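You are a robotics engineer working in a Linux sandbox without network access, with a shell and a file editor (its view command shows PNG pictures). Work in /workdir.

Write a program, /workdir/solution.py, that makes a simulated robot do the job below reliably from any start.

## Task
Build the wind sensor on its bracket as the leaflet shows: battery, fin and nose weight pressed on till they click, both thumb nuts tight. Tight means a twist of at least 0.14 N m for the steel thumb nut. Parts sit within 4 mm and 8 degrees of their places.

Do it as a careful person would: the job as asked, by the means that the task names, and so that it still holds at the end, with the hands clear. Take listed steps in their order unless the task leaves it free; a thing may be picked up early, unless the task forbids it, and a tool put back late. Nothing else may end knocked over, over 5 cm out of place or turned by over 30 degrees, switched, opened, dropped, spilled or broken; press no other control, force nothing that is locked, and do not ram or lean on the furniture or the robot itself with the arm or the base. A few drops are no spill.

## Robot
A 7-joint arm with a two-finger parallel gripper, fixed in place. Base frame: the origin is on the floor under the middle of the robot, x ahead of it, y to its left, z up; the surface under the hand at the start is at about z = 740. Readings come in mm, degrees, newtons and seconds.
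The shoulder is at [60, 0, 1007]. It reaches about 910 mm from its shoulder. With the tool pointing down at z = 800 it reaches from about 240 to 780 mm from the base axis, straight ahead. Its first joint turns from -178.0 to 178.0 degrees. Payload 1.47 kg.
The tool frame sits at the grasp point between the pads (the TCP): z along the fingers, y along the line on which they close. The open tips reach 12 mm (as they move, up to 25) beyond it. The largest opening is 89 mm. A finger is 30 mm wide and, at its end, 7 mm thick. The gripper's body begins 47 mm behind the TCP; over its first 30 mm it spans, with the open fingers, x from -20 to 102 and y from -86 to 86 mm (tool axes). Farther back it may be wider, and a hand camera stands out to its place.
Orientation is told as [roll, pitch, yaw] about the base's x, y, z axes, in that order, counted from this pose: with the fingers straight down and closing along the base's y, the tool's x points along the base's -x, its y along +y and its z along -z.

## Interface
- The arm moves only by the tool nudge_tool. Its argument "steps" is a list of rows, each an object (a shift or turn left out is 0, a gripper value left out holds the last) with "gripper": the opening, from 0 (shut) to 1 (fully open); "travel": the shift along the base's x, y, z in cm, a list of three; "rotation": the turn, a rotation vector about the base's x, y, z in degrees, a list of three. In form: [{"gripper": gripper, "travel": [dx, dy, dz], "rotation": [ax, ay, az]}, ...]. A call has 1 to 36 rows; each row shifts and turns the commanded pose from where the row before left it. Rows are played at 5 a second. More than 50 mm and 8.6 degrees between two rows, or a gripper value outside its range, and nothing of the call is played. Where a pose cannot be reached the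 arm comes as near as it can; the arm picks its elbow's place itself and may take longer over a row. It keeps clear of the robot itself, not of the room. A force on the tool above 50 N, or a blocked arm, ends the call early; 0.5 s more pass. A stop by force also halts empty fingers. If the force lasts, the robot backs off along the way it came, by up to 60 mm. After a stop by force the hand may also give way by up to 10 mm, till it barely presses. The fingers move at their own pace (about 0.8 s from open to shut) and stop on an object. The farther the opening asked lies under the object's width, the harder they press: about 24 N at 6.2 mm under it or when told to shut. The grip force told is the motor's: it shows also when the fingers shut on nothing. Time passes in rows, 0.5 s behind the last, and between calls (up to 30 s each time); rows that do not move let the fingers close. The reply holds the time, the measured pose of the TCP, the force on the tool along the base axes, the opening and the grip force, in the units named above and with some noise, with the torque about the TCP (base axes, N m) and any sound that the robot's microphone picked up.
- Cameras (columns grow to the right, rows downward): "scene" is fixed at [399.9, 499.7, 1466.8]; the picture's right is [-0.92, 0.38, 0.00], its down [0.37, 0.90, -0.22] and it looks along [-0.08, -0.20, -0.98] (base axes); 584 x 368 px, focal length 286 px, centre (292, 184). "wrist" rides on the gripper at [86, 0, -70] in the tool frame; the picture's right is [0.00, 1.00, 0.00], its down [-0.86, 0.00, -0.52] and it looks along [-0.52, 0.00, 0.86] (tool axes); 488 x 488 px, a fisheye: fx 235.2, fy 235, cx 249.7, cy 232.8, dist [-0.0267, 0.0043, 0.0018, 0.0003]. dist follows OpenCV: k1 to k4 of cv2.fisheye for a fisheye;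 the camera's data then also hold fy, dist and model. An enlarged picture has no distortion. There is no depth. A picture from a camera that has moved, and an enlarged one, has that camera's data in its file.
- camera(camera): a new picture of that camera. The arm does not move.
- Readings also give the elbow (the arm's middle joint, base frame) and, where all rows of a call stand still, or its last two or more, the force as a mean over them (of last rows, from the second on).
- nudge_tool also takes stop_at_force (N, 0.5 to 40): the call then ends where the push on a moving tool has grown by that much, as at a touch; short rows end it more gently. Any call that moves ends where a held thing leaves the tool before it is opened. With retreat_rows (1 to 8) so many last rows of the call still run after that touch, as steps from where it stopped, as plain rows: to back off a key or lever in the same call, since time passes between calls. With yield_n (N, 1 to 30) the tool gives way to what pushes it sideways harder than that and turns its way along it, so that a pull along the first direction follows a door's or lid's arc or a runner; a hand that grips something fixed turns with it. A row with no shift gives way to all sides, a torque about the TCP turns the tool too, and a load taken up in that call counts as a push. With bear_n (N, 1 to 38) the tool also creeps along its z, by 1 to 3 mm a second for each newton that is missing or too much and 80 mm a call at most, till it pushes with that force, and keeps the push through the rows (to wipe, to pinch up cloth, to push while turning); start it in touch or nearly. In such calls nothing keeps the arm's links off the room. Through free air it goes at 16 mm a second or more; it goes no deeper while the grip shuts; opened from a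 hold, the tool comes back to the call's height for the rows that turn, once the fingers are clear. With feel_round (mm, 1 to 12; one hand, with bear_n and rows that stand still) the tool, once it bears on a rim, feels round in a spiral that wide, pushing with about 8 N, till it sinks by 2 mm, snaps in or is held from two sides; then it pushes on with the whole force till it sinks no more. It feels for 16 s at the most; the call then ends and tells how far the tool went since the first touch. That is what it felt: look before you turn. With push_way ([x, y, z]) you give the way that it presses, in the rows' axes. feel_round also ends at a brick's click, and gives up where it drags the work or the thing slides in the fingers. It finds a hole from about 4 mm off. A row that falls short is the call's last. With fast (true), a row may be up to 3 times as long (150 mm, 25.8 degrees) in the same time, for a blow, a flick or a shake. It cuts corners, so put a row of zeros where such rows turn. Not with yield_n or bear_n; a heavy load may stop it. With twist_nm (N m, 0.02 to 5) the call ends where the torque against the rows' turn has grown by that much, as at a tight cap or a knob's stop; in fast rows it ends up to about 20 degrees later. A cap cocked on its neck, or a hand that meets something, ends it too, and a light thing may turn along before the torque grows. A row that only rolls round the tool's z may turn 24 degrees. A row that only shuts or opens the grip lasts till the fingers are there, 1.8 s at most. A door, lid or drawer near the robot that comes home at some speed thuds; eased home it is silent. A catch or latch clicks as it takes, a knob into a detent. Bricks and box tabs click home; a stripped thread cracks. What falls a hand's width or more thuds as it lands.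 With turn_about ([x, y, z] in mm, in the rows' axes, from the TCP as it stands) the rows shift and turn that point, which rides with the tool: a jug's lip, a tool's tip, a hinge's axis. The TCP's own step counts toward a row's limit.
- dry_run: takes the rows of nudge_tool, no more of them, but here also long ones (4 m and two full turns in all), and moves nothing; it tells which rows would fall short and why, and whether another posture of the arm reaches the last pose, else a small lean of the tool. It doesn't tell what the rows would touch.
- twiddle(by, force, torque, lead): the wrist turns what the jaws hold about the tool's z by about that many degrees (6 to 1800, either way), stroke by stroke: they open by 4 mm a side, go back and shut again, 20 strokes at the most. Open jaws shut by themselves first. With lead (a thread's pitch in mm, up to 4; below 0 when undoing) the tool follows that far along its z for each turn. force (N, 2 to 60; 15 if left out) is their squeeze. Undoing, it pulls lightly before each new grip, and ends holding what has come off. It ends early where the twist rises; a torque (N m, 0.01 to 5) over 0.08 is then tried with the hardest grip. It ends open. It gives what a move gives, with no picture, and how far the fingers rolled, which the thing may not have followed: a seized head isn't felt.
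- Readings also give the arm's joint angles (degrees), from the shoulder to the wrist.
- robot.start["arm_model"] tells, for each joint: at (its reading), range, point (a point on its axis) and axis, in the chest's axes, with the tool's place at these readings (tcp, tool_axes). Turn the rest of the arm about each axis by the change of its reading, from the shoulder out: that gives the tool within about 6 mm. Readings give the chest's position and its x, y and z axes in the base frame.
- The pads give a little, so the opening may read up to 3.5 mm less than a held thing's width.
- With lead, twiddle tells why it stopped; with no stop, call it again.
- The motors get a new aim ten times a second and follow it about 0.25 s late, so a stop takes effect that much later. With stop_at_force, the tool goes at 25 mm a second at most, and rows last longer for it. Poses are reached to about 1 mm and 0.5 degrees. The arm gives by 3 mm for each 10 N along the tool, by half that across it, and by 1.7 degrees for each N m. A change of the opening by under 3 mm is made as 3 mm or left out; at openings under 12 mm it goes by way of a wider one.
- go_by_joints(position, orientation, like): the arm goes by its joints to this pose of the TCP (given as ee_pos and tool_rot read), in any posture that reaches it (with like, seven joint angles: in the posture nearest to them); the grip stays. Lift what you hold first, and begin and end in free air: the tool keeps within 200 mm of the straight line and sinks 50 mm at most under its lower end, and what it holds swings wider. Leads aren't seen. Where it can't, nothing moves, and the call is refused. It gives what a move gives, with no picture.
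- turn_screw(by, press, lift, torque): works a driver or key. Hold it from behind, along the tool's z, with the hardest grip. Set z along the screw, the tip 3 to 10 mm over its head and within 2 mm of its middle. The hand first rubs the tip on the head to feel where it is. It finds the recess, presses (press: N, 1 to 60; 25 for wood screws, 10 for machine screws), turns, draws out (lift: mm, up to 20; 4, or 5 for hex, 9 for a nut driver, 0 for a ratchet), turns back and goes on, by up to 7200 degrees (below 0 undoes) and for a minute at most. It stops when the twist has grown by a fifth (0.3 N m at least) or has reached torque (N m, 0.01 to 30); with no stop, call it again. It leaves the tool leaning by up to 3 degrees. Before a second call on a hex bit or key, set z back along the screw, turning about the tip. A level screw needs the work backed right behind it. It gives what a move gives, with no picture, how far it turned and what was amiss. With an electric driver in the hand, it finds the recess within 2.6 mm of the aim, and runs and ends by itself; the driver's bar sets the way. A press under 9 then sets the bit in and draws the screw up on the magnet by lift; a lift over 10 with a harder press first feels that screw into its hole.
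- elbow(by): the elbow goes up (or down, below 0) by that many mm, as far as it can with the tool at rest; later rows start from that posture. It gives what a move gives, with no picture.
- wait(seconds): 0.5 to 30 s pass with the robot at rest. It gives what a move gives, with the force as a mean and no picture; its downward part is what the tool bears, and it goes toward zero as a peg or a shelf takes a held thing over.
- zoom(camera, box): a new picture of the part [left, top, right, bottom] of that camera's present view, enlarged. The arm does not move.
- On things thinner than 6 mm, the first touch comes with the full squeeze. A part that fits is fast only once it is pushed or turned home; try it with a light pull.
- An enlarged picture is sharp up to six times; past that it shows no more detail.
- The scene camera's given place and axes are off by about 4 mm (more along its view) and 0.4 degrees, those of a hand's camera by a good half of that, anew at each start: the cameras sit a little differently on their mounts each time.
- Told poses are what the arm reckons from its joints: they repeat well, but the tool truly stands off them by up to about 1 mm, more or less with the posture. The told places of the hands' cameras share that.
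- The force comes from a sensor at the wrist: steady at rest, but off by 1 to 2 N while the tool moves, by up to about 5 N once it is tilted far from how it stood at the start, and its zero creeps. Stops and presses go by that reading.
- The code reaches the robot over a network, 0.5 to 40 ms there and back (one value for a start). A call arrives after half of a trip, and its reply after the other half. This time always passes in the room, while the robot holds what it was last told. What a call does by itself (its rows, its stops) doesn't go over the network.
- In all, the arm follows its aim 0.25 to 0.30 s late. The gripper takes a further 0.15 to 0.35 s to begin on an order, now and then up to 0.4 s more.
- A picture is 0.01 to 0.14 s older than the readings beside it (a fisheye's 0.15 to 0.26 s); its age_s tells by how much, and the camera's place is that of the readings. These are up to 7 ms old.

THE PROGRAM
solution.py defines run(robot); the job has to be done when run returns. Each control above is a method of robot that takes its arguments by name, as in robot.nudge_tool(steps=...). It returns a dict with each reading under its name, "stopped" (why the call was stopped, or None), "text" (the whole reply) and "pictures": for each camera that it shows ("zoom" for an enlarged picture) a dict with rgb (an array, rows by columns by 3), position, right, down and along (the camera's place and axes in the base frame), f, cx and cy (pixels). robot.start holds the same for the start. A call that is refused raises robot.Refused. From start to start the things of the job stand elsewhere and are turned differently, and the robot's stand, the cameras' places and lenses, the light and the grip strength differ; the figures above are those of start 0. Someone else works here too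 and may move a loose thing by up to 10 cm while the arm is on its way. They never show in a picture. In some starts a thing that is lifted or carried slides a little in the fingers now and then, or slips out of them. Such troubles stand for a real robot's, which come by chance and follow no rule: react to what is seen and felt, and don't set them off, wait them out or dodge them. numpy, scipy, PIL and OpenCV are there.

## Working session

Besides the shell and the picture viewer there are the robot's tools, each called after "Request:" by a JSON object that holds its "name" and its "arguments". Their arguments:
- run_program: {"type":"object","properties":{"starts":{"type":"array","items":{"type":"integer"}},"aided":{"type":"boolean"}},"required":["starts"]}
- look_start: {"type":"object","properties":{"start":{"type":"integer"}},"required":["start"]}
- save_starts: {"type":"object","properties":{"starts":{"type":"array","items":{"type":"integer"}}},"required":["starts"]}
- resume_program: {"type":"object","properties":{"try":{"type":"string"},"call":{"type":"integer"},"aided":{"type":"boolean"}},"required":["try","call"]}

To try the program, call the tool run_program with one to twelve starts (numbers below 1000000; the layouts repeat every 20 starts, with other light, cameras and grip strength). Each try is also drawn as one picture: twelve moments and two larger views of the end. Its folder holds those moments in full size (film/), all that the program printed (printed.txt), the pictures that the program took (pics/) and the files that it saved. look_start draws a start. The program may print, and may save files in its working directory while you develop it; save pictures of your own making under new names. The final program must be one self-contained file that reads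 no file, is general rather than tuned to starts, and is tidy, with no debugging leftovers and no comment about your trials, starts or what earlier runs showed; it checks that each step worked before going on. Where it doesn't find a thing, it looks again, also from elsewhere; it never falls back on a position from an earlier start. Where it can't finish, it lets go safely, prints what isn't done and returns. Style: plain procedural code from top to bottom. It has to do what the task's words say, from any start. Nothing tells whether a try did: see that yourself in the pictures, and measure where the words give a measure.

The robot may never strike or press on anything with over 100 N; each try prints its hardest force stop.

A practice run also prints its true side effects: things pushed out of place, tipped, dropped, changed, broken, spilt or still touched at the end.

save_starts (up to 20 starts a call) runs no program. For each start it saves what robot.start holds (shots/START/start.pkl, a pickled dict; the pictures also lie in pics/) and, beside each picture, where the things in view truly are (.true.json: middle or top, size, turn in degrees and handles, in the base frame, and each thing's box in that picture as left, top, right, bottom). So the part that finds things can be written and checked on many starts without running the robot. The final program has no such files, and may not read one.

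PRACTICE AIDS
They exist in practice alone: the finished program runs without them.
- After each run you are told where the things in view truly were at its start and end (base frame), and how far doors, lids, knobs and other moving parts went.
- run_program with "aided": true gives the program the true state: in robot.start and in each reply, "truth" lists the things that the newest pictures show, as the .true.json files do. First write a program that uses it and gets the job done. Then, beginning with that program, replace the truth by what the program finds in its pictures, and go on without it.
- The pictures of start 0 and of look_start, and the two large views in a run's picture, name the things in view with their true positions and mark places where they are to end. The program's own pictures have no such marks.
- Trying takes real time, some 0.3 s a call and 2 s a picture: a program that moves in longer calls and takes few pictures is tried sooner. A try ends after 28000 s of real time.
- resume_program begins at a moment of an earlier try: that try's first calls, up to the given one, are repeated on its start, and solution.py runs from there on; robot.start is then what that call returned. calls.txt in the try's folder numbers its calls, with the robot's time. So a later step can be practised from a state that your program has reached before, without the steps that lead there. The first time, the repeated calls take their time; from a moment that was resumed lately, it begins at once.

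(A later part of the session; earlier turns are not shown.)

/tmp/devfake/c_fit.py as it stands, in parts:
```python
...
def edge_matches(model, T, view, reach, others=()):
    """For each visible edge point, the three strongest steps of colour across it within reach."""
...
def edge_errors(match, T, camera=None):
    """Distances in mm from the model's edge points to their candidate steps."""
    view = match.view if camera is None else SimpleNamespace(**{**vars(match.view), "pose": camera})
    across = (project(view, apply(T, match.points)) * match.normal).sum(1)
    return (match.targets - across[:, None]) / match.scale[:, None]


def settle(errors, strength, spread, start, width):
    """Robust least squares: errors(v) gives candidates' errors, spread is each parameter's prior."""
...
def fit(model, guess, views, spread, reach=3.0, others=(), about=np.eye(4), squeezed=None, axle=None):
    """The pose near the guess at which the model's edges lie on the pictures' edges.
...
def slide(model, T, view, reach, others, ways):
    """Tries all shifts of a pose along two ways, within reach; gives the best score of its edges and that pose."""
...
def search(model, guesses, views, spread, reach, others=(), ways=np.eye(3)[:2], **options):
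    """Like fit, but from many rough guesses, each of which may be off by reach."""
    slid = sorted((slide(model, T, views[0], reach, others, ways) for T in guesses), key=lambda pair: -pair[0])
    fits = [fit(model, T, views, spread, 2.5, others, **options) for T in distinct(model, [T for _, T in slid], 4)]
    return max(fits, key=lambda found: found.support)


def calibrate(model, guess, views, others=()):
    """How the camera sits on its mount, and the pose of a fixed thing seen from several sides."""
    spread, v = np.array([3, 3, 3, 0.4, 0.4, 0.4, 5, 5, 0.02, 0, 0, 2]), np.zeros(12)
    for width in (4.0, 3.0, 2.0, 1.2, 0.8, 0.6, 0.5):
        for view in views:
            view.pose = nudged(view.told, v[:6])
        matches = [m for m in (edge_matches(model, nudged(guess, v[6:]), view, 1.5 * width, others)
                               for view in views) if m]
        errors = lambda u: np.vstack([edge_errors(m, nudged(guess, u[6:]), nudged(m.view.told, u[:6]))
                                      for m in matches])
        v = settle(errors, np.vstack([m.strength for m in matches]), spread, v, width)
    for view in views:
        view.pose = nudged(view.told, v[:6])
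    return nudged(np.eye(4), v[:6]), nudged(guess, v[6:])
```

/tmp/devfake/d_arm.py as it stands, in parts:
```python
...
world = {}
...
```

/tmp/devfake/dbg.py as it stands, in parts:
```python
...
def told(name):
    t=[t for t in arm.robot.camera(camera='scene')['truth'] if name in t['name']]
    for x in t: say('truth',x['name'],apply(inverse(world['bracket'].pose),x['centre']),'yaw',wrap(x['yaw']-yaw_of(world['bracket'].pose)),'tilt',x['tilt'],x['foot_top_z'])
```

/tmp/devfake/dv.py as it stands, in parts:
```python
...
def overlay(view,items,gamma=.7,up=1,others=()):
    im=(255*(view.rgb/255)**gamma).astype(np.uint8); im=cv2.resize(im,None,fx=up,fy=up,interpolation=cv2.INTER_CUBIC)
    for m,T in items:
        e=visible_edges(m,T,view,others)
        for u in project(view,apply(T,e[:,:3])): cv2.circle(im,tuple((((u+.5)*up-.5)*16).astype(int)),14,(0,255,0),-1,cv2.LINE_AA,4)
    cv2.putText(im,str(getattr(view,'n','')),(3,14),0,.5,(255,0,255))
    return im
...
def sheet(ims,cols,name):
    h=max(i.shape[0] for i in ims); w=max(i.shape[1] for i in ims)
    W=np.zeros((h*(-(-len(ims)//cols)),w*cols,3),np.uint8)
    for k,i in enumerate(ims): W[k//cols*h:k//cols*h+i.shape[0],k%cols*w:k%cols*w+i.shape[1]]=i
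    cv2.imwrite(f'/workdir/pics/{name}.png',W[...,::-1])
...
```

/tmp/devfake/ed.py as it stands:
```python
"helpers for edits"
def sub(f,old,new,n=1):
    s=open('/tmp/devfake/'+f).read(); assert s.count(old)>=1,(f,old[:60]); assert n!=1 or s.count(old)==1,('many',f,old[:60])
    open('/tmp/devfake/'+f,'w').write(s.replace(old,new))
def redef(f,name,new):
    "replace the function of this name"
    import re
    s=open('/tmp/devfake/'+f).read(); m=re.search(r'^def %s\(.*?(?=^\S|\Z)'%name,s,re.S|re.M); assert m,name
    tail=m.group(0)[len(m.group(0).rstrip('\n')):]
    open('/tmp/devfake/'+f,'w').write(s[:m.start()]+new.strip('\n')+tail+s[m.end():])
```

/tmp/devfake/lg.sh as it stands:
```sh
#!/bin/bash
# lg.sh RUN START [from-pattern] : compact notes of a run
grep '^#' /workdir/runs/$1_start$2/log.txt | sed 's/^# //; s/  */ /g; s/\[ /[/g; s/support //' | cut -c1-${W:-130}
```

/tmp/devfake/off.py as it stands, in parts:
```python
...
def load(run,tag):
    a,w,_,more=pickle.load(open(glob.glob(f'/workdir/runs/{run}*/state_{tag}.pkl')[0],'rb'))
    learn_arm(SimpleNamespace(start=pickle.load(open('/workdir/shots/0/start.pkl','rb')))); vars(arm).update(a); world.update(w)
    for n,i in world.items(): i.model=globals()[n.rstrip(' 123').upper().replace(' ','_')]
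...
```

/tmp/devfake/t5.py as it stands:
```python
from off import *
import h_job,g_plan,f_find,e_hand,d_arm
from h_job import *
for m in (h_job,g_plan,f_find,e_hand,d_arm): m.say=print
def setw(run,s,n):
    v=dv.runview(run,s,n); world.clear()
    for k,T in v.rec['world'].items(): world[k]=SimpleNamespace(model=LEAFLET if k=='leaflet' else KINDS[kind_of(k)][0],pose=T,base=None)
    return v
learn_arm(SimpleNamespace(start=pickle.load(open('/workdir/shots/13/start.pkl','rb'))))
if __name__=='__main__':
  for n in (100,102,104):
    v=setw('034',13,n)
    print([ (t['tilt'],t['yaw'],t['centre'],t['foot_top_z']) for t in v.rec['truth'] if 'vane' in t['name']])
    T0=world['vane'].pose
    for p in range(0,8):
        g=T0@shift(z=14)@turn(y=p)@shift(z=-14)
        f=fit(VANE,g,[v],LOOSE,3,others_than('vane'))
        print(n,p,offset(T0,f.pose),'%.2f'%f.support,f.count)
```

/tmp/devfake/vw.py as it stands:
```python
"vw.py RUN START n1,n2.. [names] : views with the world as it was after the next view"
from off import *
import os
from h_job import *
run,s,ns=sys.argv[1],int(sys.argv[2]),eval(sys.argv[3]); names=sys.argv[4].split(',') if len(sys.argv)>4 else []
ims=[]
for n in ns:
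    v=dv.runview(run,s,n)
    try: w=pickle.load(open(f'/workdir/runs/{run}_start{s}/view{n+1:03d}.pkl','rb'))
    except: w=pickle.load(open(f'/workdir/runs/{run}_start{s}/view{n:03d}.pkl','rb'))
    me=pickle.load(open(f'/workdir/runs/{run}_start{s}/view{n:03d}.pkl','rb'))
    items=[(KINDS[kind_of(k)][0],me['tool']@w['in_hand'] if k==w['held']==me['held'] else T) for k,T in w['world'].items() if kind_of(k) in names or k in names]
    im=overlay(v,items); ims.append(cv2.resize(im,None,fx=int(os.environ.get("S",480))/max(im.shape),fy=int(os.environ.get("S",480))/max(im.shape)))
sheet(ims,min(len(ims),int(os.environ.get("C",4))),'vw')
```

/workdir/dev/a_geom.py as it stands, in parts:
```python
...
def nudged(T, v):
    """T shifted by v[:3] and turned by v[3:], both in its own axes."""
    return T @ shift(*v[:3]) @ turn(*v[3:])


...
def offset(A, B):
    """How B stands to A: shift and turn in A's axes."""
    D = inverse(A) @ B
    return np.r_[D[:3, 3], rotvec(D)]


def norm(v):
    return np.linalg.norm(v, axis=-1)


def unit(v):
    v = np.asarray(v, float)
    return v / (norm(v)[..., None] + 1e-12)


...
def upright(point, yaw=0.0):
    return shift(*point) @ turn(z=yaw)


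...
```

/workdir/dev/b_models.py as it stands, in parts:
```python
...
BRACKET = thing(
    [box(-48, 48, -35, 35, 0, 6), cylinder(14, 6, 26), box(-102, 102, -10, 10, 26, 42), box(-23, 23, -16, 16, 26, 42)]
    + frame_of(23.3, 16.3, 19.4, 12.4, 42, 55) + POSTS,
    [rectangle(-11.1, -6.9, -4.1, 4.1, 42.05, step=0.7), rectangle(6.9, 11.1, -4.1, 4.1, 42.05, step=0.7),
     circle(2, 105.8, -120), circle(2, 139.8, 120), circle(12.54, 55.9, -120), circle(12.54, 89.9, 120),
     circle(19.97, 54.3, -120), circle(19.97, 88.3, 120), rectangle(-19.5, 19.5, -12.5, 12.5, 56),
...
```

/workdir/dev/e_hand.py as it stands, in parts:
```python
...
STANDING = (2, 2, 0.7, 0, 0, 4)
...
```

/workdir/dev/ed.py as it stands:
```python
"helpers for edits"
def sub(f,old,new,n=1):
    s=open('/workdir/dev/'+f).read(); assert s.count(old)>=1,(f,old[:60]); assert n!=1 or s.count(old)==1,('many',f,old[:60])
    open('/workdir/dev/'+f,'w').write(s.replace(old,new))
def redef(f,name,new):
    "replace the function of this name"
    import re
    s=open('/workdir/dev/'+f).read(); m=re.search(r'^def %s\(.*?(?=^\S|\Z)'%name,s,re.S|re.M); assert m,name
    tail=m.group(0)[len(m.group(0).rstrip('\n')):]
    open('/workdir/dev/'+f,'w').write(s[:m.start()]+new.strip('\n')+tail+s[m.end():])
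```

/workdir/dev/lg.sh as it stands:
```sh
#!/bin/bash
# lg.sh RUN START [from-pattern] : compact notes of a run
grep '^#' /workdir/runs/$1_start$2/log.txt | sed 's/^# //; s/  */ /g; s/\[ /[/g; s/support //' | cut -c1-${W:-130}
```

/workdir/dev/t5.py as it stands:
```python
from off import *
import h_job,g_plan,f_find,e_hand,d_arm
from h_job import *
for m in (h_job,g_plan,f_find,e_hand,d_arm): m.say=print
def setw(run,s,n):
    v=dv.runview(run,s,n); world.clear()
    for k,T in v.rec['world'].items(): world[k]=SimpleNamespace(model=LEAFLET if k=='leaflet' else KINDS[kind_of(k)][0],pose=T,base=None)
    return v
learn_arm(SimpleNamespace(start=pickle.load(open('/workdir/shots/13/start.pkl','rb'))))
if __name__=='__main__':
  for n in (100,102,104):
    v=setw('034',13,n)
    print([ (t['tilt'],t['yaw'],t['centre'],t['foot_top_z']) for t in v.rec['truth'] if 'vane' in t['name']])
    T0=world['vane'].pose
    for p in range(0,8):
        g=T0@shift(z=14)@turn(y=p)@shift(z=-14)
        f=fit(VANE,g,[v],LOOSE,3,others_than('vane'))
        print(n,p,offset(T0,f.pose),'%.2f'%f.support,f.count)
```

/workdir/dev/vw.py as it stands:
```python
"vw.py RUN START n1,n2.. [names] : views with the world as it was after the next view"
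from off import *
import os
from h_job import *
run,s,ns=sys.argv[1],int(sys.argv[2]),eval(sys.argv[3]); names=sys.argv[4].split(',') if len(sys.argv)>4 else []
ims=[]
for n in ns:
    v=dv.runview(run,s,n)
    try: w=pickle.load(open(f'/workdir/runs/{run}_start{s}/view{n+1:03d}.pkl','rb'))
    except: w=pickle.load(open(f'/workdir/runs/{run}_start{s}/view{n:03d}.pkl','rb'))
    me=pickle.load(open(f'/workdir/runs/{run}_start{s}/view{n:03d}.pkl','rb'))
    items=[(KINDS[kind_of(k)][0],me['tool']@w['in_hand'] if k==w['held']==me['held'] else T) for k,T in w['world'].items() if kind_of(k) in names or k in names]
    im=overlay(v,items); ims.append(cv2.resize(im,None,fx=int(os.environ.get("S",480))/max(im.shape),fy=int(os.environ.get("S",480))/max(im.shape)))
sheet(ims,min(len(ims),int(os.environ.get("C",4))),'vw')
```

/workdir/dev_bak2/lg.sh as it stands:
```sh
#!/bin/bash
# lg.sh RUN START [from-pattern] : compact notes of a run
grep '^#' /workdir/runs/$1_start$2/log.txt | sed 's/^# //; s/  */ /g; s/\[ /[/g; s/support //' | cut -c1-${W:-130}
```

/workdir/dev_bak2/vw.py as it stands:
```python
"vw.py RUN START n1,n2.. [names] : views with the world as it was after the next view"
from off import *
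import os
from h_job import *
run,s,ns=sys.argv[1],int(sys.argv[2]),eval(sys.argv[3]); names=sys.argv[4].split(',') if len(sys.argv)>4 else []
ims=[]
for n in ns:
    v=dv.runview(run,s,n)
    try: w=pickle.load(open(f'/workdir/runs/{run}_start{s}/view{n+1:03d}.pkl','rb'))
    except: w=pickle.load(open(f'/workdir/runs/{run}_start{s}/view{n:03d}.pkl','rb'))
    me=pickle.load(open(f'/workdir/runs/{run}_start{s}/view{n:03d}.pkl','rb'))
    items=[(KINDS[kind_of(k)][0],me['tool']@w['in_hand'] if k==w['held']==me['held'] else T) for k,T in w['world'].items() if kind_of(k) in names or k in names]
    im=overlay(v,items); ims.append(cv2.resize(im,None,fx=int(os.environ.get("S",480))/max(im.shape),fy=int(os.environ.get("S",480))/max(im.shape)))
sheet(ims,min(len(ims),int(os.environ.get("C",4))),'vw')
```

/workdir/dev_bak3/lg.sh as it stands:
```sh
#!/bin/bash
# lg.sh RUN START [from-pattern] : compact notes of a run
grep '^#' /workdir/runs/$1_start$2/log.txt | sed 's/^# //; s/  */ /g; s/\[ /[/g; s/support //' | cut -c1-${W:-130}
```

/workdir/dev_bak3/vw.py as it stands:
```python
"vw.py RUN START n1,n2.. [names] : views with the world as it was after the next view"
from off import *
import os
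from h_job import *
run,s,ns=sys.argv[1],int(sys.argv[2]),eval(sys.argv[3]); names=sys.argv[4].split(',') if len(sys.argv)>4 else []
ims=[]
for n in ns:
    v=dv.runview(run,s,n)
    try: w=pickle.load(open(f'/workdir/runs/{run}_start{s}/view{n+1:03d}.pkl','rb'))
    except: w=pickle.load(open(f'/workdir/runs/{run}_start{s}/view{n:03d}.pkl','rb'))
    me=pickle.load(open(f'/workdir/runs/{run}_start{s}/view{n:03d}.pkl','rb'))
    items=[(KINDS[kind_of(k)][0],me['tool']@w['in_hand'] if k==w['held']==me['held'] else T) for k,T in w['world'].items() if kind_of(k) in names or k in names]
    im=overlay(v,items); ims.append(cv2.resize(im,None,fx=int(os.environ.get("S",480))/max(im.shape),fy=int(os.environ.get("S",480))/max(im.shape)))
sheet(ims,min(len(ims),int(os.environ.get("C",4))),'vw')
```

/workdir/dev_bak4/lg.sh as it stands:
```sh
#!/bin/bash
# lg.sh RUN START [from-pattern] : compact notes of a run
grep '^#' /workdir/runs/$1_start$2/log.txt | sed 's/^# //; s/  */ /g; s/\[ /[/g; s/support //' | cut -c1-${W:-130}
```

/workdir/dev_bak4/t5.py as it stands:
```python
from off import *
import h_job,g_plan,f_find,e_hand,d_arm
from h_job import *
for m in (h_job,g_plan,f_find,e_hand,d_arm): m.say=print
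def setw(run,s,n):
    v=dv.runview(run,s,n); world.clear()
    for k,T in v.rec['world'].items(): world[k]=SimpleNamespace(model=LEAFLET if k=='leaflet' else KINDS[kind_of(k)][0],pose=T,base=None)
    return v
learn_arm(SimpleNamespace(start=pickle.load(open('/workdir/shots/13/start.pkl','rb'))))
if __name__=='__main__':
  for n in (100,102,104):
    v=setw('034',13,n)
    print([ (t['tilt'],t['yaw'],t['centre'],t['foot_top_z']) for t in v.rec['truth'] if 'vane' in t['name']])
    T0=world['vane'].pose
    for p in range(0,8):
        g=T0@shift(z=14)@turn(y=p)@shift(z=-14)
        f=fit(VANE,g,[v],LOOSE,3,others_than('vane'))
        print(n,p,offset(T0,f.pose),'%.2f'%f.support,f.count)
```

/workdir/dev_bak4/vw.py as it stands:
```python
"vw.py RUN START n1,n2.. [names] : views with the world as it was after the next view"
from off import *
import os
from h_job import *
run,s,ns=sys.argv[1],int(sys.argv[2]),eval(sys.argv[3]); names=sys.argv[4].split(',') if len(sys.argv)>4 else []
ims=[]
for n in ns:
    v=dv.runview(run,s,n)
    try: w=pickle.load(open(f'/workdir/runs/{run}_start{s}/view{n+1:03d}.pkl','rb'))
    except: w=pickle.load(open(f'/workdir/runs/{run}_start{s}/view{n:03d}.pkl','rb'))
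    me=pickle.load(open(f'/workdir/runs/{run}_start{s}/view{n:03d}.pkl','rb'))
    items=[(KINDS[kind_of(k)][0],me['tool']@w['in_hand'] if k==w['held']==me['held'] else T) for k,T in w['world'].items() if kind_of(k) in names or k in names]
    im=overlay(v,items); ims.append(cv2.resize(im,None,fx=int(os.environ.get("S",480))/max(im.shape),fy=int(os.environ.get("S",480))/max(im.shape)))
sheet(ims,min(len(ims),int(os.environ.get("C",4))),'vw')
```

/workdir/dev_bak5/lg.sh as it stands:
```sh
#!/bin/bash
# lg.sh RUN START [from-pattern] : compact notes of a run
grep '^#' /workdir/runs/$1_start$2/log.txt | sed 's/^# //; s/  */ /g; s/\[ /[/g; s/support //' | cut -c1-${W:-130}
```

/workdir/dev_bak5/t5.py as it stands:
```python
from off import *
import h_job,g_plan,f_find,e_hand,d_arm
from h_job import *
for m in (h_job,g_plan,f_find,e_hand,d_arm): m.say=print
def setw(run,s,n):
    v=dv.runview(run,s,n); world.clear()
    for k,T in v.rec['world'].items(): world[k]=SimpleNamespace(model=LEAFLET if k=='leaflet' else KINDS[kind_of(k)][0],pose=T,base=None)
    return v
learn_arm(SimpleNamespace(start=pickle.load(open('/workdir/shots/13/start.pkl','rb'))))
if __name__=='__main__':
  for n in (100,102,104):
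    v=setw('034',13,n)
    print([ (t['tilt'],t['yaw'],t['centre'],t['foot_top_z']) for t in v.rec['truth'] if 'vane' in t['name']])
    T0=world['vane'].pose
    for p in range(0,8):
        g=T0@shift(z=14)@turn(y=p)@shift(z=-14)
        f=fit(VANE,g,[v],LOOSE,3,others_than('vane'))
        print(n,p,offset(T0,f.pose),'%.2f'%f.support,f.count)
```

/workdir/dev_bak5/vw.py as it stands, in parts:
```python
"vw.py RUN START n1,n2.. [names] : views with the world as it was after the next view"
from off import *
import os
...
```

```bash
cd /workdir/dev; S=330 C=4 python3 vw.py 044 106 '[120,121,126,127,128,129,131,134]' 'fin,vane'; grep -n 'checkpoint 11' ../runs/044_start106/log.txt; sed -n '/checkpoint 11/,$p' ../runs/044_start106/log.txt | grep -v '^#\|zoom\| wait ' | sed -n '8,24p' | cut -c1-250
```

```text
589:# checkpoint 11 430
440 nudge_tool {'steps': (3, [-0.0, -0.0, 20.0], [0.0, -0.0, -0.0])} t 926.2 real 1371 [646.9, -103.3, 822.1] [-0.1, -5.8, 98.2] [0.1, -0.2, 0.2] [0.05, 0.01, -0.02] 4.0 25.6 [-10.1, 34.6, -2.0, 93.1, 8.2, 54.5, 65.2] {} 
443 nudge_tool {'steps': (5, [0.12, 0.11, 110.39], [-0.18, -0.13, 0.16])} t 929.3 real 1377 [646.3, -103.6, 932.2] [-0.1, -5.8, 98.2] [0.1, -0.5, 0.1] [0.09, 0.02, -0.02] 4.0 25.3 [-9.8, 27.5, -2.9, 85.5, 7.3, 69.2, 66.7] {} 
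444 go_by_joints {'position': [618.54, -68.65, 930.37], 'orientation': [-0.14, -2.79, -90.74], 'like': [-5.98, 19.34, 0.0, 98.14, -3.16, 62.46, -93.76]} t 933.2 real 1382 [618.5, -68.6, 930.9] [-0.2, -2.8, -90.8] [0.0, -0.5, 0.4] [0.1, -0.01, -0.02] 
449 nudge_tool {'steps': (2, [-0.35, 0.08, -8.6], [-0.05, 0.1, -0.4])} t 935.5 real 1389 [618.5, -68.8, 921.9] [-0.2, -2.8, -90.9] [0.2, -0.5, 0.4] [0.1, 0.02, -0.01] 4.0 26.1 [-7.3, 19.8, 1.5, 98.9, -3.8, 61.3, -93.2] {} 
452 nudge_tool {'steps': (1, [0.01, 0.12, -2.47], [-0.0, 0.15, 0.0])} t 937.4 real 1392 [618.6, -68.8, 919.7] [-0.2, -2.8, -90.9] [0.3, -0.4, 0.3] [0.08, 0.04, -0.01] 4.0 26.0 [-7.3, 20.0, 1.5, 99.0, -3.8, 61.0, -93.2] {} 
453 nudge_tool {'steps': (17, [-0.03, 0.9, -16.51], [-0.0, 0.0, -0.0]), 'stop_at_force': 3} t 941.4 real 1398 [618.4, -66.8, 902.1] [-0.2, -2.8, -90.9] [0.1, -0.2, 0.6] [0.04, 0.01, -0.01] 4.0 25.6 [-7.1, 20.9, 1.5, 100.6, -3.9, 58.5, -92.8] {} 
454 nudge_tool {'steps': (2, [-0.08, -0.12, -4.17], [-0.0, 0.0, -0.0]), 'stop_at_force': 4} t 942.3 real 1400 [618.4, -66.6, 898.4] [-0.2, -2.8, -90.9] [-0.1, -0.1, 0.8] [0.07, -0.02, -0.01] 4.0 25.8 [-7.2, 21.2, 1.5, 100.9, -4.0, 57.9, -92.7] {} 
455 nudge_tool {'steps': (8, [0.14, 0.58, 0.05], [0.04, -0.2, 0.23]), 'bear_n': 6.3, 'push_way': [0, 0, -1]} t 944.5 real 1404 [619.4, -66.4, 896.0] [0.1, -2.7, -90.9] [0.1, -0.2, 5.8] [0.17, 0.02, -0.01] 4.0 25.6 [-7.2, 21.3, 1.6, 101.2, -3.9, 57.2,
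456 nudge_tool {'steps': (8, [-1.0, -0.2, 0.0], [-0.1, 0.3, -0.01]), 'bear_n': 13.3, 'push_way': [0, 0, -1]} t 946.6 real 1409 [620.3, -66.6, 894.7] [0.4, -2.5, -90.9] [-0.2, -0.1, 12.6] [0.29, 0.07, 0.01] 4.0 25.7 [-7.4, 21.4, 1.7, 101.4, -3.7, 56.7
457 nudge_tool {'steps': (8, [-1.9, 0.0, 0.0], [-0.29, 0.6, -0.03]), 'bear_n': 20.3, 'push_way': [0, 0, -1]} t 948.8 real 1414 [620.3, -65.9, 892.9] [0.0, -2.8, -90.7] [-0.3, 0.4, 19.7] [0.4, 0.03, 0.02] 4.0 25.8 [-7.2, 21.8, 1.6, 101.0, -4.0, 57.0, 
458 nudge_tool {'steps': (1, [0.0, 0.0, 0.0], [0.0, 0.0, 0.0])} t 950.9 real 1417 [620.4, -66.1, 895.0] [0.0, -3.1, -90.7] [0.1, -0.4, 0.2] [0.08, 0.01, -0.01] 14.0 0.0 [-7.1, 21.6, 1.6, 100.9, -4.3, 57.3, -92.5] {'mean force': [0.21, -0.44, 0.76]} 
459 nudge_tool {'steps': (5, [0.02, 1.95, 39.95], [-0.0, 0.0, 0.0]), 'stop_at_force': 15} t 953.0 real 1419 [615.4, -64.2, 918.0] [-1.0, -3.1, -91.1] [0.2, -0.6, -0.1] [0.11, 0.02, -0.02] 14.0 0.1 [-7.0, 19.9, 1.7, 99.2, -4.2, 61.7, -92.1] {} 
460 nudge_tool {'steps': (3, [-0.18, -0.0, 51.43], [-0.1, 0.35, -0.16])} t 954.3 real 1420 [615.5, -64.2, 968.5] [-1.3, -3.4, -91.1] [0.0, -0.5, 0.2] [0.1, -0.01, -0.01] 14.0 0.0 [-6.8, 18.0, 1.9, 93.5, -4.4, 69.7, -92.3] {} 
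461 go_by_joints {'position': [577.63, -59.29, 953.54], 'orientation': [3.96, 14.52, -170.67], 'like': [-6.59, 0.78, 0.0, 123.18, 0.2, 41.02, -15.53]} t 956.6 real 1421 [578.0, -59.1, 953.4] [4.0, 14.7, -170.8] [0.4, -0.6, 0.2] [0.1, 0.06, 0.0] 14.0 
466 nudge_tool {'steps': (1, [0.57, 0.19, 16.46], [-0.03, -0.09, -0.04])} t 963.6 real 1435 [577.7, -59.0, 969.8] [4.0, 14.6, -170.7] [-0.1, -0.9, 0.1] [0.15, -0.01, 0.02] 14.0 0.1 [-2.9, -0.4, -3.6, 121.8, 0.1, 43.5, -15.4] {} 
467 go_by_joints {'position': [597.02, -72.95, 972.61], 'orientation': [-0.0, 0.01, -177.86], 'like': [-7.76, 13.65, 0.0, 98.94, 0.02, 67.41, -9.88]} t 964.8 real 1436 [597.6, -73.2, 972.9] [-0.2, 0.2, -177.8] [-0.2, -0.8, 0.4] [0.12, -0.02, -0.01] 1
472 go_by_joints {'position': [622.33, -50.06, 972.62], 'orientation': [0.0, -0.01, 82.14], 'like': [-5.14, 18.1, 0.0, 92.81, 0.02, 69.07, 92.74]} t 969.0 real 1443 [622.8, -49.9, 972.5] [0.2, -0.1, 82.1] [0.3, -0.3, 0.2] [0.06, 0.05, -0.01] 14.0 0.1
```

View /workdir/pics/vw.png

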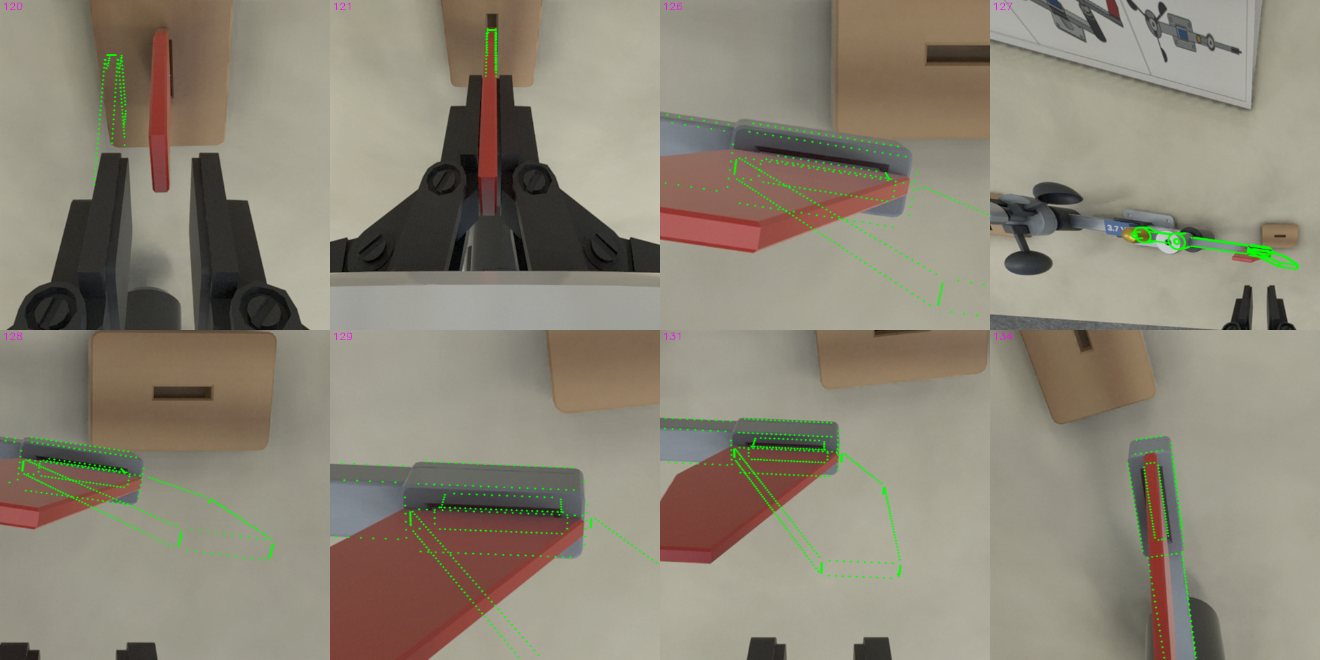

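```bash
cd /workdir/dev; ./lg.sh 044 106 | sed -n '1,/checkpoint 0/p' | grep -v 'cup\|nut\|bearing'| cut -c1-150; grep -h '^# pick_out fin [0-9]' ../runs/044*/log.txt | awk '{printf "%s/%s/%s ", $6,$7,$8}'; echo; grep -h -A1 '^# plan fin' ../runs/044*/log.txt >/dev/null; for s in 107 109 115 117 140 118 128 121 103 110; do ./lg.sh 044 $s | grep -A1 '^plan fin' | grep measure; done
```

```text
pick_out bracket 1 1 0.87 0.82 703 31 [617.82 172.47 738.42] [-0. -0. 1.]
leaflet 0.5967495389652675
mount [1.27 -0.68 -1.39 0.11 0.09 -0.05] [619.87 170.43 740. ] -89.91750583057556 12
pick_out fin stand 17 1 0.78 0.99 99 26 [630.86 -106.56 739.88] [0. 0. 1.]
pick_out fin 18 1 0.93 0.88 192 2 [631.07 -104.76 756.94] [0. 0. 1.]
pick_out vane 19 1 0.76 0.92 446 18 [591.87 -267.88 739.86] [0. 0. 1.]
pick_out hub 20 1 0.69 0.75 382 18 [657.48 303.07 740.6 ] [0. 0. 1.]
pick_out battery 24 1 0.71 0.89 156 18 [570.55 278.65 740.06] [0. 0. 1.]
pick_out nose 25 1 0.72 0.92 78 1 [497.61 44.12 739.97] [0. 0. 1.]
measure hub 30 [0.09 -0.1 0.24 0. 0. 0.12] 0.96 466
checkpoint 0 47
0.89/0.97/191 0.93/0.88/192 0.91/0.67/197 0.70/0.97/91 0.91/0.77/195 0.86/0.94/192 0.93/0.90/191 0.93/0.83/193 0.89/0.95/191 0.90/0.78/194 0.84/0.86/192 
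measure fin 135 [-0.24 -0.12 -0.18 0. 0. 0.91] 0.99 120
measure fin 125 [1.01 0.34 0.06 0. 0. -0.74] 1.00 199
measure fin 119 [-1.06 -0.95 0.1 0. 0. 0.09] 1.00 177
measure fin 221 [0.33 0.91 -0.18 0. 0. -0.62] 0.99 135
measure fin 148 [0.52 -0.95 -1.54 0. 0. 3.84] 0.91 241
measure fin 132 [-0.33 0.34 -0.15 0. 0. -1.88] 1.00 116
measure fin 168 [-0.65 -2.22 0.08 0. 0. 1.29] 0.99 168
measure fin 142 [-0.11 0.51 -0.34 0. 0. -2.8 ] 0.90 154
measure fin 171 [0.67 -0.03 -0.82 0. 0. 1.31] 0.87 236
```

```bash
cd /workdir/dev; S=330 C=4 python3 vw.py 044 106 '[16,18,119,120]' 'fin,fin stand'; python3 - <<'E'
import pickle,numpy as np
for n in (16,19,30,60,90,110,119,120):
    r=pickle.load(open(f'/workdir/runs/044_start106/view{n:03d}.pkl','rb')); T=r['world'].get('fin')
    print(n,None if T is None else (T[:3,3].round(1),round(np.degrees(np.arctan2(T[1,0],T[0,0])))),[(t['name'],t['centre'],t['yaw']) for t in r['truth'] or [] if 'fin' in t['name']])
E
```

```text
16 None [('tail fin', [632.0, -113.0, 787.0], -80.0), ('fin stand', [631.0, -107.0, 748.0], -80.0)]
19 (array([ 631.1, -104.8,  756.9]), 98) [('tail fin', [632.0, -113.0, 787.0], -80.0), ('fin stand', [631.0, -107.0, 748.0], -80.0)]
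30 (array([ 631.1, -104.8,  756.9]), 98) [('tail fin', [632.0, -113.0, 787.0], -80.0), ('fin stand', [631.0, -107.0, 748.0], -80.0)]
60 (array([ 631.1, -104.8,  756.9]), 98) [('tail fin', [632.0, -113.0, 787.0], -80.0), ('fin stand', [631.0, -107.0, 748.0], -80.0)]
90 (array([ 631.1, -104.8,  756.9]), 98) [('tail fin', [632.0, -113.0, 787.0], -80.0), ('fin stand', [631.0, -107.0, 748.0], -80.0)]
110 (array([ 631.1, -104.8,  756.9]), 98) [('tail fin', [632.0, -113.0, 787.0], -80.0), ('fin stand', [631.0, -107.0, 748.0], -80.0)]
119 (array([ 631.1, -104.8,  756.9]), 98) [('tail fin', [632.0, -113.0, 787.0], -80.0), ('fin stand', [631.0, -107.0, 748.0], -80.0)]
120 (array([ 631.1, -104.8,  756.9]), 98) [('tail fin', [632.0, -113.0, 787.0], -80.0), ('fin stand', [631.0, -107.0, 748.0], -80.0)]
```

View /workdir/pics/vw.png

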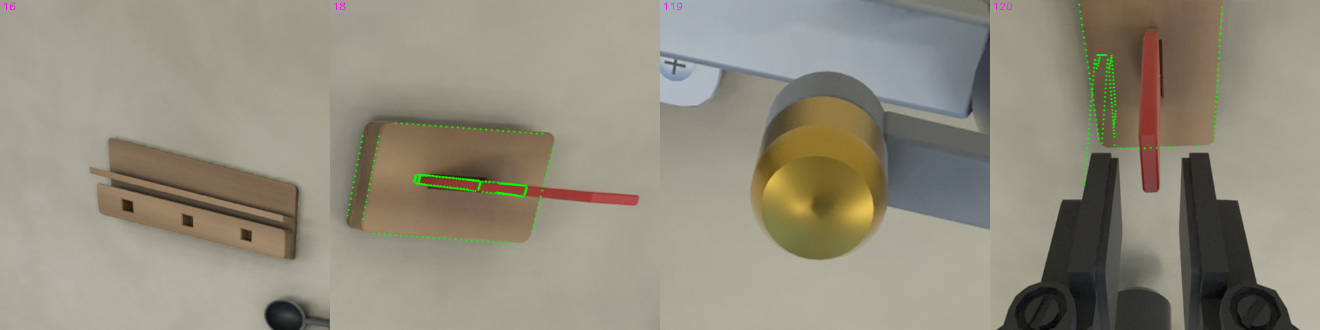

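```bash
cd /workdir/dev; cat > t26.py <<'E'
from t5 import *
import re
for s in eval(sys.argv[2]):
    L=open(f'/workdir/runs/{sys.argv[1]}_start{s}/log.txt').read(); m=re.search(r'# mount \[(.*?)\] \[(.*?)\] (\S+) (\d+)',L)
    n=int(re.findall(r'\d+ zoom .* (\d+) \{',L[:m.start()])[-1]); mount=nudged(np.eye(4),np.array(m[1].split(),float)); T=upright(np.array(m[2].split(),float),float(m[3]))
    vs=[setw(sys.argv[1],s,i) for i in range(n-12,n)]
    for v in vs: v.pose=v.told@mount
    print(s,'%.2f'%fit(BRACKET,T,vs,STANDING,1).support,'grain %.2f'%np.median([v.grain for v in vs]),'level %.0f'%np.median([v.rgb.mean() for v in vs]),' '.join('%.2f'%fit(BRACKET,T,[v],STANDING,1).support for v in vs))
if len(eval(sys.argv[2]))==1: sheet([cv2.resize(overlay(v,[(BRACKET,T)] if i>2 else []),(400,400)) for i,v in enumerate(vs[:6])],3,'vw')
E
python3 t26.py 044 '[107,109,115,117,140,106,118,128,121,103,110]'; python3 t26.py 044 '[136]'
```

```text
107 0.89 grain 2.04 level 96 0.71 0.88 0.95 0.98 0.92 0.98 0.95 0.93 0.97 0.98 0.81 0.97
109 0.87 grain 1.30 level 105 0.65 0.88 0.96 0.97 0.82 0.99 0.98 0.93 0.98 0.98 0.87 0.99
115 0.88 grain 0.82 level 106 0.59 0.88 0.97 0.98 0.93 1.00 0.97 0.94 0.97 0.98 0.88 0.95
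117 0.89 grain 1.92 level 98 0.71 0.88 0.97 0.96 0.82 0.98 0.96 0.93 0.97 0.99 0.88 0.97
140 0.82 grain 1.05 level 139 0.48 0.89 0.98 0.98 0.94 0.97 0.96 0.94 0.97 0.97 0.81 0.98
106 0.88 grain 1.13 level 93 0.64 0.89 0.96 0.99 0.93 0.98 0.96 0.84 0.98 0.98 0.76 0.98
118 0.90 grain 0.84 level 86 0.76 0.89 0.99 0.96 0.93 0.99 0.96 0.94 0.97 0.99 0.88 0.96
128 0.86 grain 2.03 level 124 0.65 0.88 0.94 0.98 0.93 0.98 0.94 0.93 0.98 0.99 0.88 0.97
121 0.84 grain 1.94 level 83 0.69 0.89 0.97 0.96 0.93 0.98 0.93 0.73 0.96 0.95 0.78 0.95
103 0.89 grain 1.01 level 86 0.65 0.88 0.96 0.98 0.93 0.99 0.97 0.93 1.00 0.98 0.77 0.93
110 0.89 grain 1.28 level 125 0.69 0.88 0.98 0.98 0.93 1.00 0.98 0.92 0.93 1.00 0.71 0.96
136 0.57 grain 0.83 level 77 0.69 0.88 0.88 0.98 0.58 0.60 0.40 0.56 0.28 0.29 0.41 0.58
```

View /workdir/pics/vw.png

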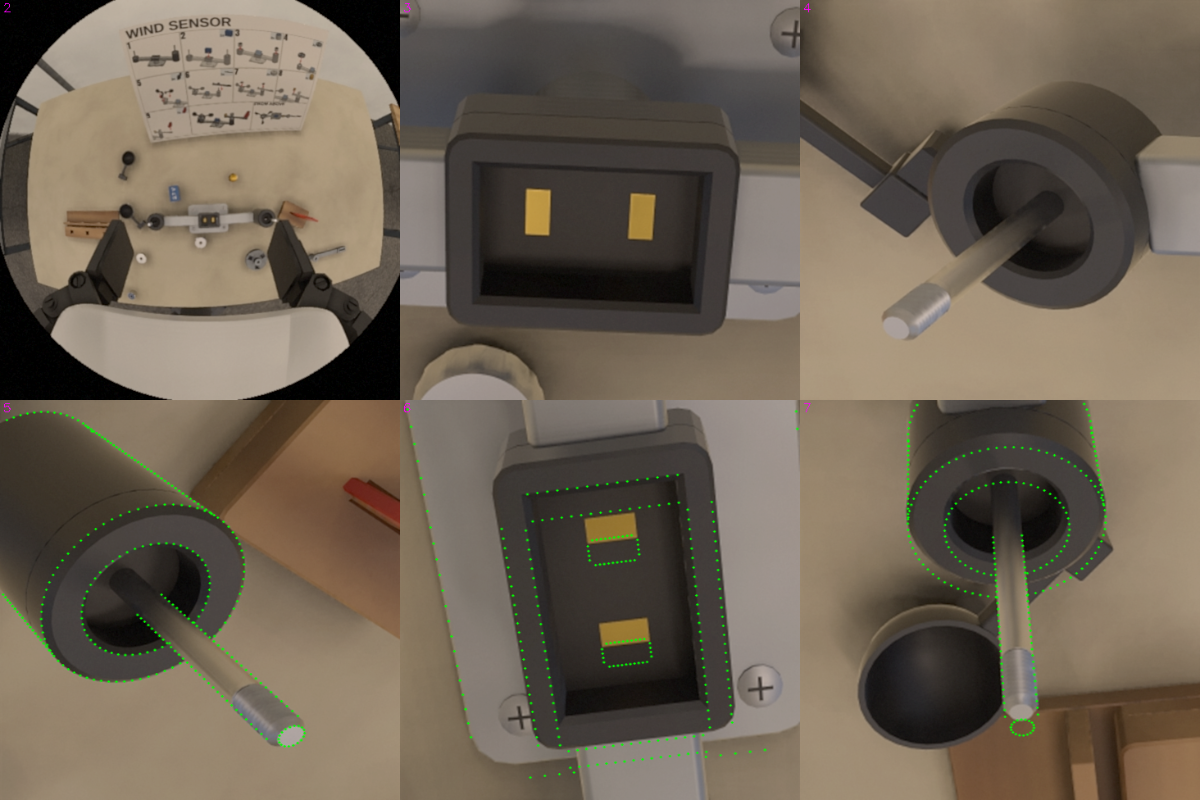

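```bash
cd /workdir/dev; cat > p1.py <<'E'
from ed import *
redef('c_fit.py','calibrate','''
def calibrate(model, guess, views):
    """How the camera sits on its mount, and the pose of a fixed thing seen from several sides."""
    spread, v = np.array([3, 3, 3, 0.4, 0.4, 0.4, 5, 5, 0.02, 0, 0, 2]), np.zeros(12)
    poses = [slide(model, guess, view, 12.5, (), np.eye(3)[:2])[1] for view in views]
    for reach, width in ((1.5, 8), (4.5, 3), (3, 2), (2, 1.2), (1.2, 0.8), (0.9, 0.6), (0.75, 0.5)):
        matches = [m for m in (edge_matches(model, T, view, reach) for T, view in zip(poses, views)) if m]
        errors = lambda u: np.vstack([edge_errors(m, nudged(guess, u[6:]), nudged(m.view.told, u[:6])) for m in matches])
        v = settle(errors, np.vstack([m.strength for m in matches]), spread, v, width)
        poses = [nudged(guess, v[6:])] * len(views)
        for view in views:
            view.pose = nudged(view.told, v[:6])
    return nudged(np.eye(4), v[:6]), poses[0]
''')
E
python3 p1.py; cat > t27.py <<'E'
from t5 import *
import re
rng=np.random.default_rng(1)
for s in eval(sys.argv[2]):
    L=open(f'/workdir/runs/{sys.argv[1]}_start{s}/log.txt').read(); m=re.search(r'# mount \[(.*?)\] \[(.*?)\] (\S+) (\d+)',L)
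    n=int(re.findall(r'\d+ zoom .* (\d+) \{',L[:m.start()])[-1])+1
    vs=[setw(sys.argv[1],s,i) for i in range(n-12,n)]; G=world['bracket'].pose; told=[v.told for v in vs]
    for v in vs: v.pose=v.told
    t=time.time(); M,T=calibrate(BRACKET,G,vs); print(s,offset(np.eye(4),M),T[:3,3],'%.2f'%fit(BRACKET,T,vs,STANDING,1).support,'%.1fs'%(time.time()-t),end=' | ')
    for k in range(5):
        E=nudged(np.eye(4),np.r_[unit(rng.normal(size=3))*7,unit(rng.normal(size=3))*.5])
        for v,a in zip(vs,told): v.told=v.pose=a@M@E
        M2,T2=calibrate(BRACKET,nudged(T,[*rng.normal(size=2)*4,0,0,0,rng.normal()*1]),vs); print('%.2f'%norm(T2[:3,3]-T[:3,3]),'%.2f'%norm(offset(np.eye(4),E@M2)[:3]),end=', ')
    print()
E
python3 t27.py 044 '[136,107,109,115,117,140,106,118,128,121,103,110]'
```

```text
136 [ 3.03  1.73  1.73 -0.11  0.05 -0.11] [460.2  346.24 740.  ] 0.92 0.7s | 0.00 0.01, 0.01 0.15, 0.01 0.22, 0.01 0.21, 0.01 0.09, 
107 [ 1.63 -1.06 -1.03 -0.1   0.13  0.02] [601.2  205.45 740.  ] 0.94 0.7s | 0.00 0.07, 0.01 0.41, 0.03 0.94, 0.02 0.67, 0.02 0.51, 
109 [-2.89  0.06 -3.48  0.19  0.1   0.12] [636.62 169.95 740.  ] 0.94 0.7s | 0.02 0.38, 0.02 0.46, 0.04 0.92, 0.01 0.15, 0.01 0.29, 
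115 [ 1.57 -0.26 -0.37  0.16  0.11 -0.09] [601.17 275.29 740.  ] 0.95 0.7s | 0.02 0.44, 0.02 0.48, 0.03 0.77, 0.02 0.58, 0.01 0.39, 
117 [ 0.46 -1.41 -3.32  0.03 -0.31 -0.19] [636.72 169.78 740.  ] 0.95 0.7s | 0.00 0.06, 0.01 0.43, 0.01 0.45, 0.01 0.48, 0.01 0.55, 
140 [-1.95  3.36 -3.3   0.04 -0.    0.2 ] [530.24 346.93 740.  ] 0.94 0.6s | 0.02 0.52, 0.00 0.04, 0.01 0.27, 0.03 0.65, 0.03 0.68, 
106 [ 1.27 -0.68 -1.39  0.11  0.09 -0.05] [619.87 170.43 740.  ] 0.94 0.6s | 0.00 0.11, 0.02 0.57, 0.00 0.05, 0.01 0.26, 0.03 0.77, 
118 [ 0.4   3.   -0.86  0.12  0.09  0.04] [ 569.78 -229.54  740.  ] 0.95 0.6s | 0.01 0.26, 0.02 0.59, 0.03 0.94, 0.02 0.73, 0.01 0.28, 
128 [ 0.43  0.37 -0.9   0.14 -0.02  0.04] [565.81 382.39 740.  ] 0.95 0.6s | 0.01 0.77, 0.01 0.54, 0.00 0.22, 0.00 0.07, 0.01 0.35, 
121 [-1.61  1.08 -0.9   0.21  0.01 -0.02] [470.06 120.03 740.  ] 0.91 0.6s | 0.01 0.28, 0.02 0.47, 0.02 0.48, 0.00 0.01, 0.02 0.66, 
103 [-0.42 -0.18  0.18 -0.06 -0.06 -0.01] [635.44 311.58 740.  ] 0.94 0.6s | 0.00 0.46, 0.00 0.09, 0.01 0.61, 0.00 0.45, 0.00 0.54, 
110 [-0.63  0.02 -2.56  0.1  -0.08 -0.05] [671.51 276.15 740.  ] 0.94 0.7s | 0.01 0.60, 0.01 0.37, 0.00 0.02, 0.01 0.41, 0.01 0.33, 
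```

```bash
cd /workdir/dev; ./lg.sh 044 128 | grep -B4 -A8 'TROUBLE' | cut -c1-120; grep -B7 'TROUBLE' ../runs/044_start128/log.txt | grep -v '^#' | cut -c1-200; echo ----; ./lg.sh 044 117 | grep -B3 -A5 'TROUBLE' | cut -c1-120;  ./lg.sh 044 117 | grep 'pick_out cup'; echo ---; ./lg.sh 044 110 | grep -B9 -A14 'TROUBLE the nut' | cut -c1-140
```

```text
measure cup 1 35 [-0.2 0.24 0.06 0.15 -0.01 0.03] 0.98 362
measure cup 1 36 [0.74 1.23 0.5 0.13 -0.15 -1.25] 0.99 381
aside cup 3 13.4906636140272 6.4 [0. 0. 0.] [117.44 554.1 748.61] 89.99999999999999
measure cup 3 37 [-0.15 0.01 0.08 0.4 0.07 0.26] 0.99 372
TROUBLE the fingers missed the cup 3
measure cup 3 38 [42.83 5.97 29.52 -6.99 73.67 -1.55] 0.56 235
measure cup 3 39 [4.03 -0.72 2.39 0.53 7.46 2.72] 0.36 334
identify cup 41 [447.84 603.1 752. ] 0.47 0.48 0.43 0.47 0.47 0.31 0.31 0.38 0.42 0.31 0.32 0.40 0.31 0.40 0.94 0.39
identified 0.94 1080 [474.86 586.41 747.2 ] [0.29 -0.96 0. ]
aside cup 3 10.5458274876357 4.5 [0. 0. 0.] [95.31 603.71 748.61] 89.99999999999999
measure cup 3 44 [0.15 0.29 0.4 -0.15 0.21 0.25] 0.97 376
measure cup 3 45 [-0.23 0.05 0.23 -0.01 0.87 0.07] 0.95 363
measure cup 3 46 [-0.06 -0.1 -0.1 0.03 0.01 0.02] 0.93 364
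82 zoom {'camera': 'wrist', 'box': [209, 155, 342, 288]} t None real 239 37 {} 
83 nudge_tool {'steps': (1, [-2.62, 2.0, -11.76], [-0.45, -0.18, 0.05])} t 107.6 real 240 [447.5, 572.3, 810.8] [-13.9, -2.4, -131.6] [-0.3, 0.0, -0.2] [0.0, -0.02, -0.02] 53.6 0.1 [50.9, 57.5, 1.1, 5
84 nudge_tool {'steps': (8, [-6.17, 3.34, -27.5], [0.0, 0.0, 0.0]), 'stop_at_force': 6} t 109.8 real 242 [441.2, 575.1, 783.7] [-13.8, -2.4, -131.6] [-0.1, -0.9, 1.9] [-0.01, -0.06, -0.04] 53.6 0.8 [5
85 nudge_tool {'steps': (1, [0.0, 0.0, 0.0], [0.0, 0.0, 0.0])} t 112.3 real 245 [440.3, 575.7, 783.9] [-14.1, -2.3, -131.6] [-0.6, 0.7, 3.3] [-0.05, -0.01, 0.01] 0.0 22.0 [51.4, 58.9, 1.6, 58.2, 14.2,
86 nudge_tool {'steps': (1, [0.0, 0.0, 0.0], [0.0, 0.0, 0.0])} t 113.9 real 247 [440.6, 574.9, 782.3] [-14.2, -2.4, -131.5] [-0.2, 0.2, 0.0] [-0.02, -0.03, -0.01] 49.6 0.0 [51.3, 59.0, 1.6, 58.2, 14.2
87 nudge_tool {'steps': (5, [8.39, -5.17, 38.77], [0.0, 0.0, 0.0]), 'stop_at_force': 15} t 116.0 real 249 [449.7, 569.9, 822.2] [-14.2, -2.4, -131.5] [-0.3, 0.4, 0.3] [-0.07, -0.04, 0.0] 49.6 0.1 [51.
----
measure hub 78 [0.09 0.04 0.15 -0.03 0.23 0.04] 0.95 496
measure hub 79 [0.09 -0.49 0.13 -0.1 -0.15 2.41] 0.97 495
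measure cup 3 80 [2.44 -0.79 21.49 -0.61 24.92 -0.21] 0.97 361
TROUBLE the cup 3 doesn't lie as it seemed to
measure cup 3 81 [-0.19 0.33 -0.1 -0.01 0.07 -0.09] 0.93 347
plan cup 1 2.2257082538477424 0.0 0 [0. 0. 0.]
measure cup 1 82 [0.16 0.29 -0.07 -0.09 -0.03 -0.05] 0.99 378
measure cup 1 83 [-0.66 -0.1 0.28 0.65 -0.03 0.31] 0.97 360
measure cup 1 84 [0.19 -0.24 0.05 0.29 -0.06 -0.06] 0.89 361
pick_out cup stand 16 1 0.95 0.80 384 48 [395.93 394.45 739.6 ] [0. 0. 1.]
pick_out cup 21 1 0.74 0.90 362 18 [473.62 263.98 745.81] [0.2 -0.98 -0. ]
pick_out cup 22 1 0.73 0.68 350 17 [329.38 571.55 744.92] [0.2 -0.98 0. ]
pick_out cup 23 1 0.67 0.88 203 72 [332.83 277.04 747.01] [0.18 -0.98 -0.08]
---
measure nut 2 150 [-0.01 -0.06 -0.05 -0.07 0.09 0.01] 0.99 125
measure bracket 151 [0.13 -0. 0.05 0. 0. 0. ] 0.96 145
measure nut 2 152 [0. -0.09 0.08 -0.23 -0.2 0. ] 1.00 125
felt [-0.39 -0.26 6.53 -0.34 -0.04 0.02] [0.1 0.3 0.4]
measure nut 2 153 [0.06 -0.02 -0.63 0.37 -0.14 0. ] 0.99 136
twiddle None 1060.0 167.89999999999998 [-0.03, 0.05, 0.01]
twiddle the grip shut on nothing 667.0 172.39999999999998 [-0.08, 0.11, 0.01]
measure nut 2 154 [-0.52 0.44 1.27 0.06 -0.13 -0. ] 1.00 136
sits nut 2 [0.67 -0.12 1.27] 0.14147091143788526
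TROUBLE the nut 2 doesn't seem to sit right
measure bracket 155 [0.05 0.06 0.01 0. 0. 0. ] 0.95 58
measure bracket 157 [-0.13 -0.05 -0.05 0. 0. 0. ] 0.94 149
review nut 2 156 [-0.16 -0.07 0.36 -0.48 0.2 -0.01] 1.0
sits nut 2 [0.1 0.14 0.36] 0.5171467152806954
measure nut 2 159 [-0.08 0.11 0.54 0.62 -0.38 -0. ] 1.00 136
measure nut 2 160 [0.03 -0.1 -0.55 -0.17 -0.38 0. ] 1.00 136
twiddle the twist at the wrist rose to the torque asked for 40.0 161.39999999999998 [-0.05, 0.04, 0.01]
measure nut 2 161 [-0.42 -0.19 0.77 -0.26 -0.22 -0. ] 0.99 136
sits nut 2 [0.27 0.37 0.77] 0.33571400488422076
checkpoint 10 618
plan nose 1.7902730446471158 1.6 0 [0. 0. 0.]
measure nose 162 [0.09 -0.06 -0.08 0. 0. 0. ] 1.00 77
measure nose 163 [-0.08 0.18 0.09 0.29 0.24 -0.01] 0.91 60
measure nose 164 [0.06 0.01 -0.07 0.03 -0.22 -0. ] 0.96 62
```

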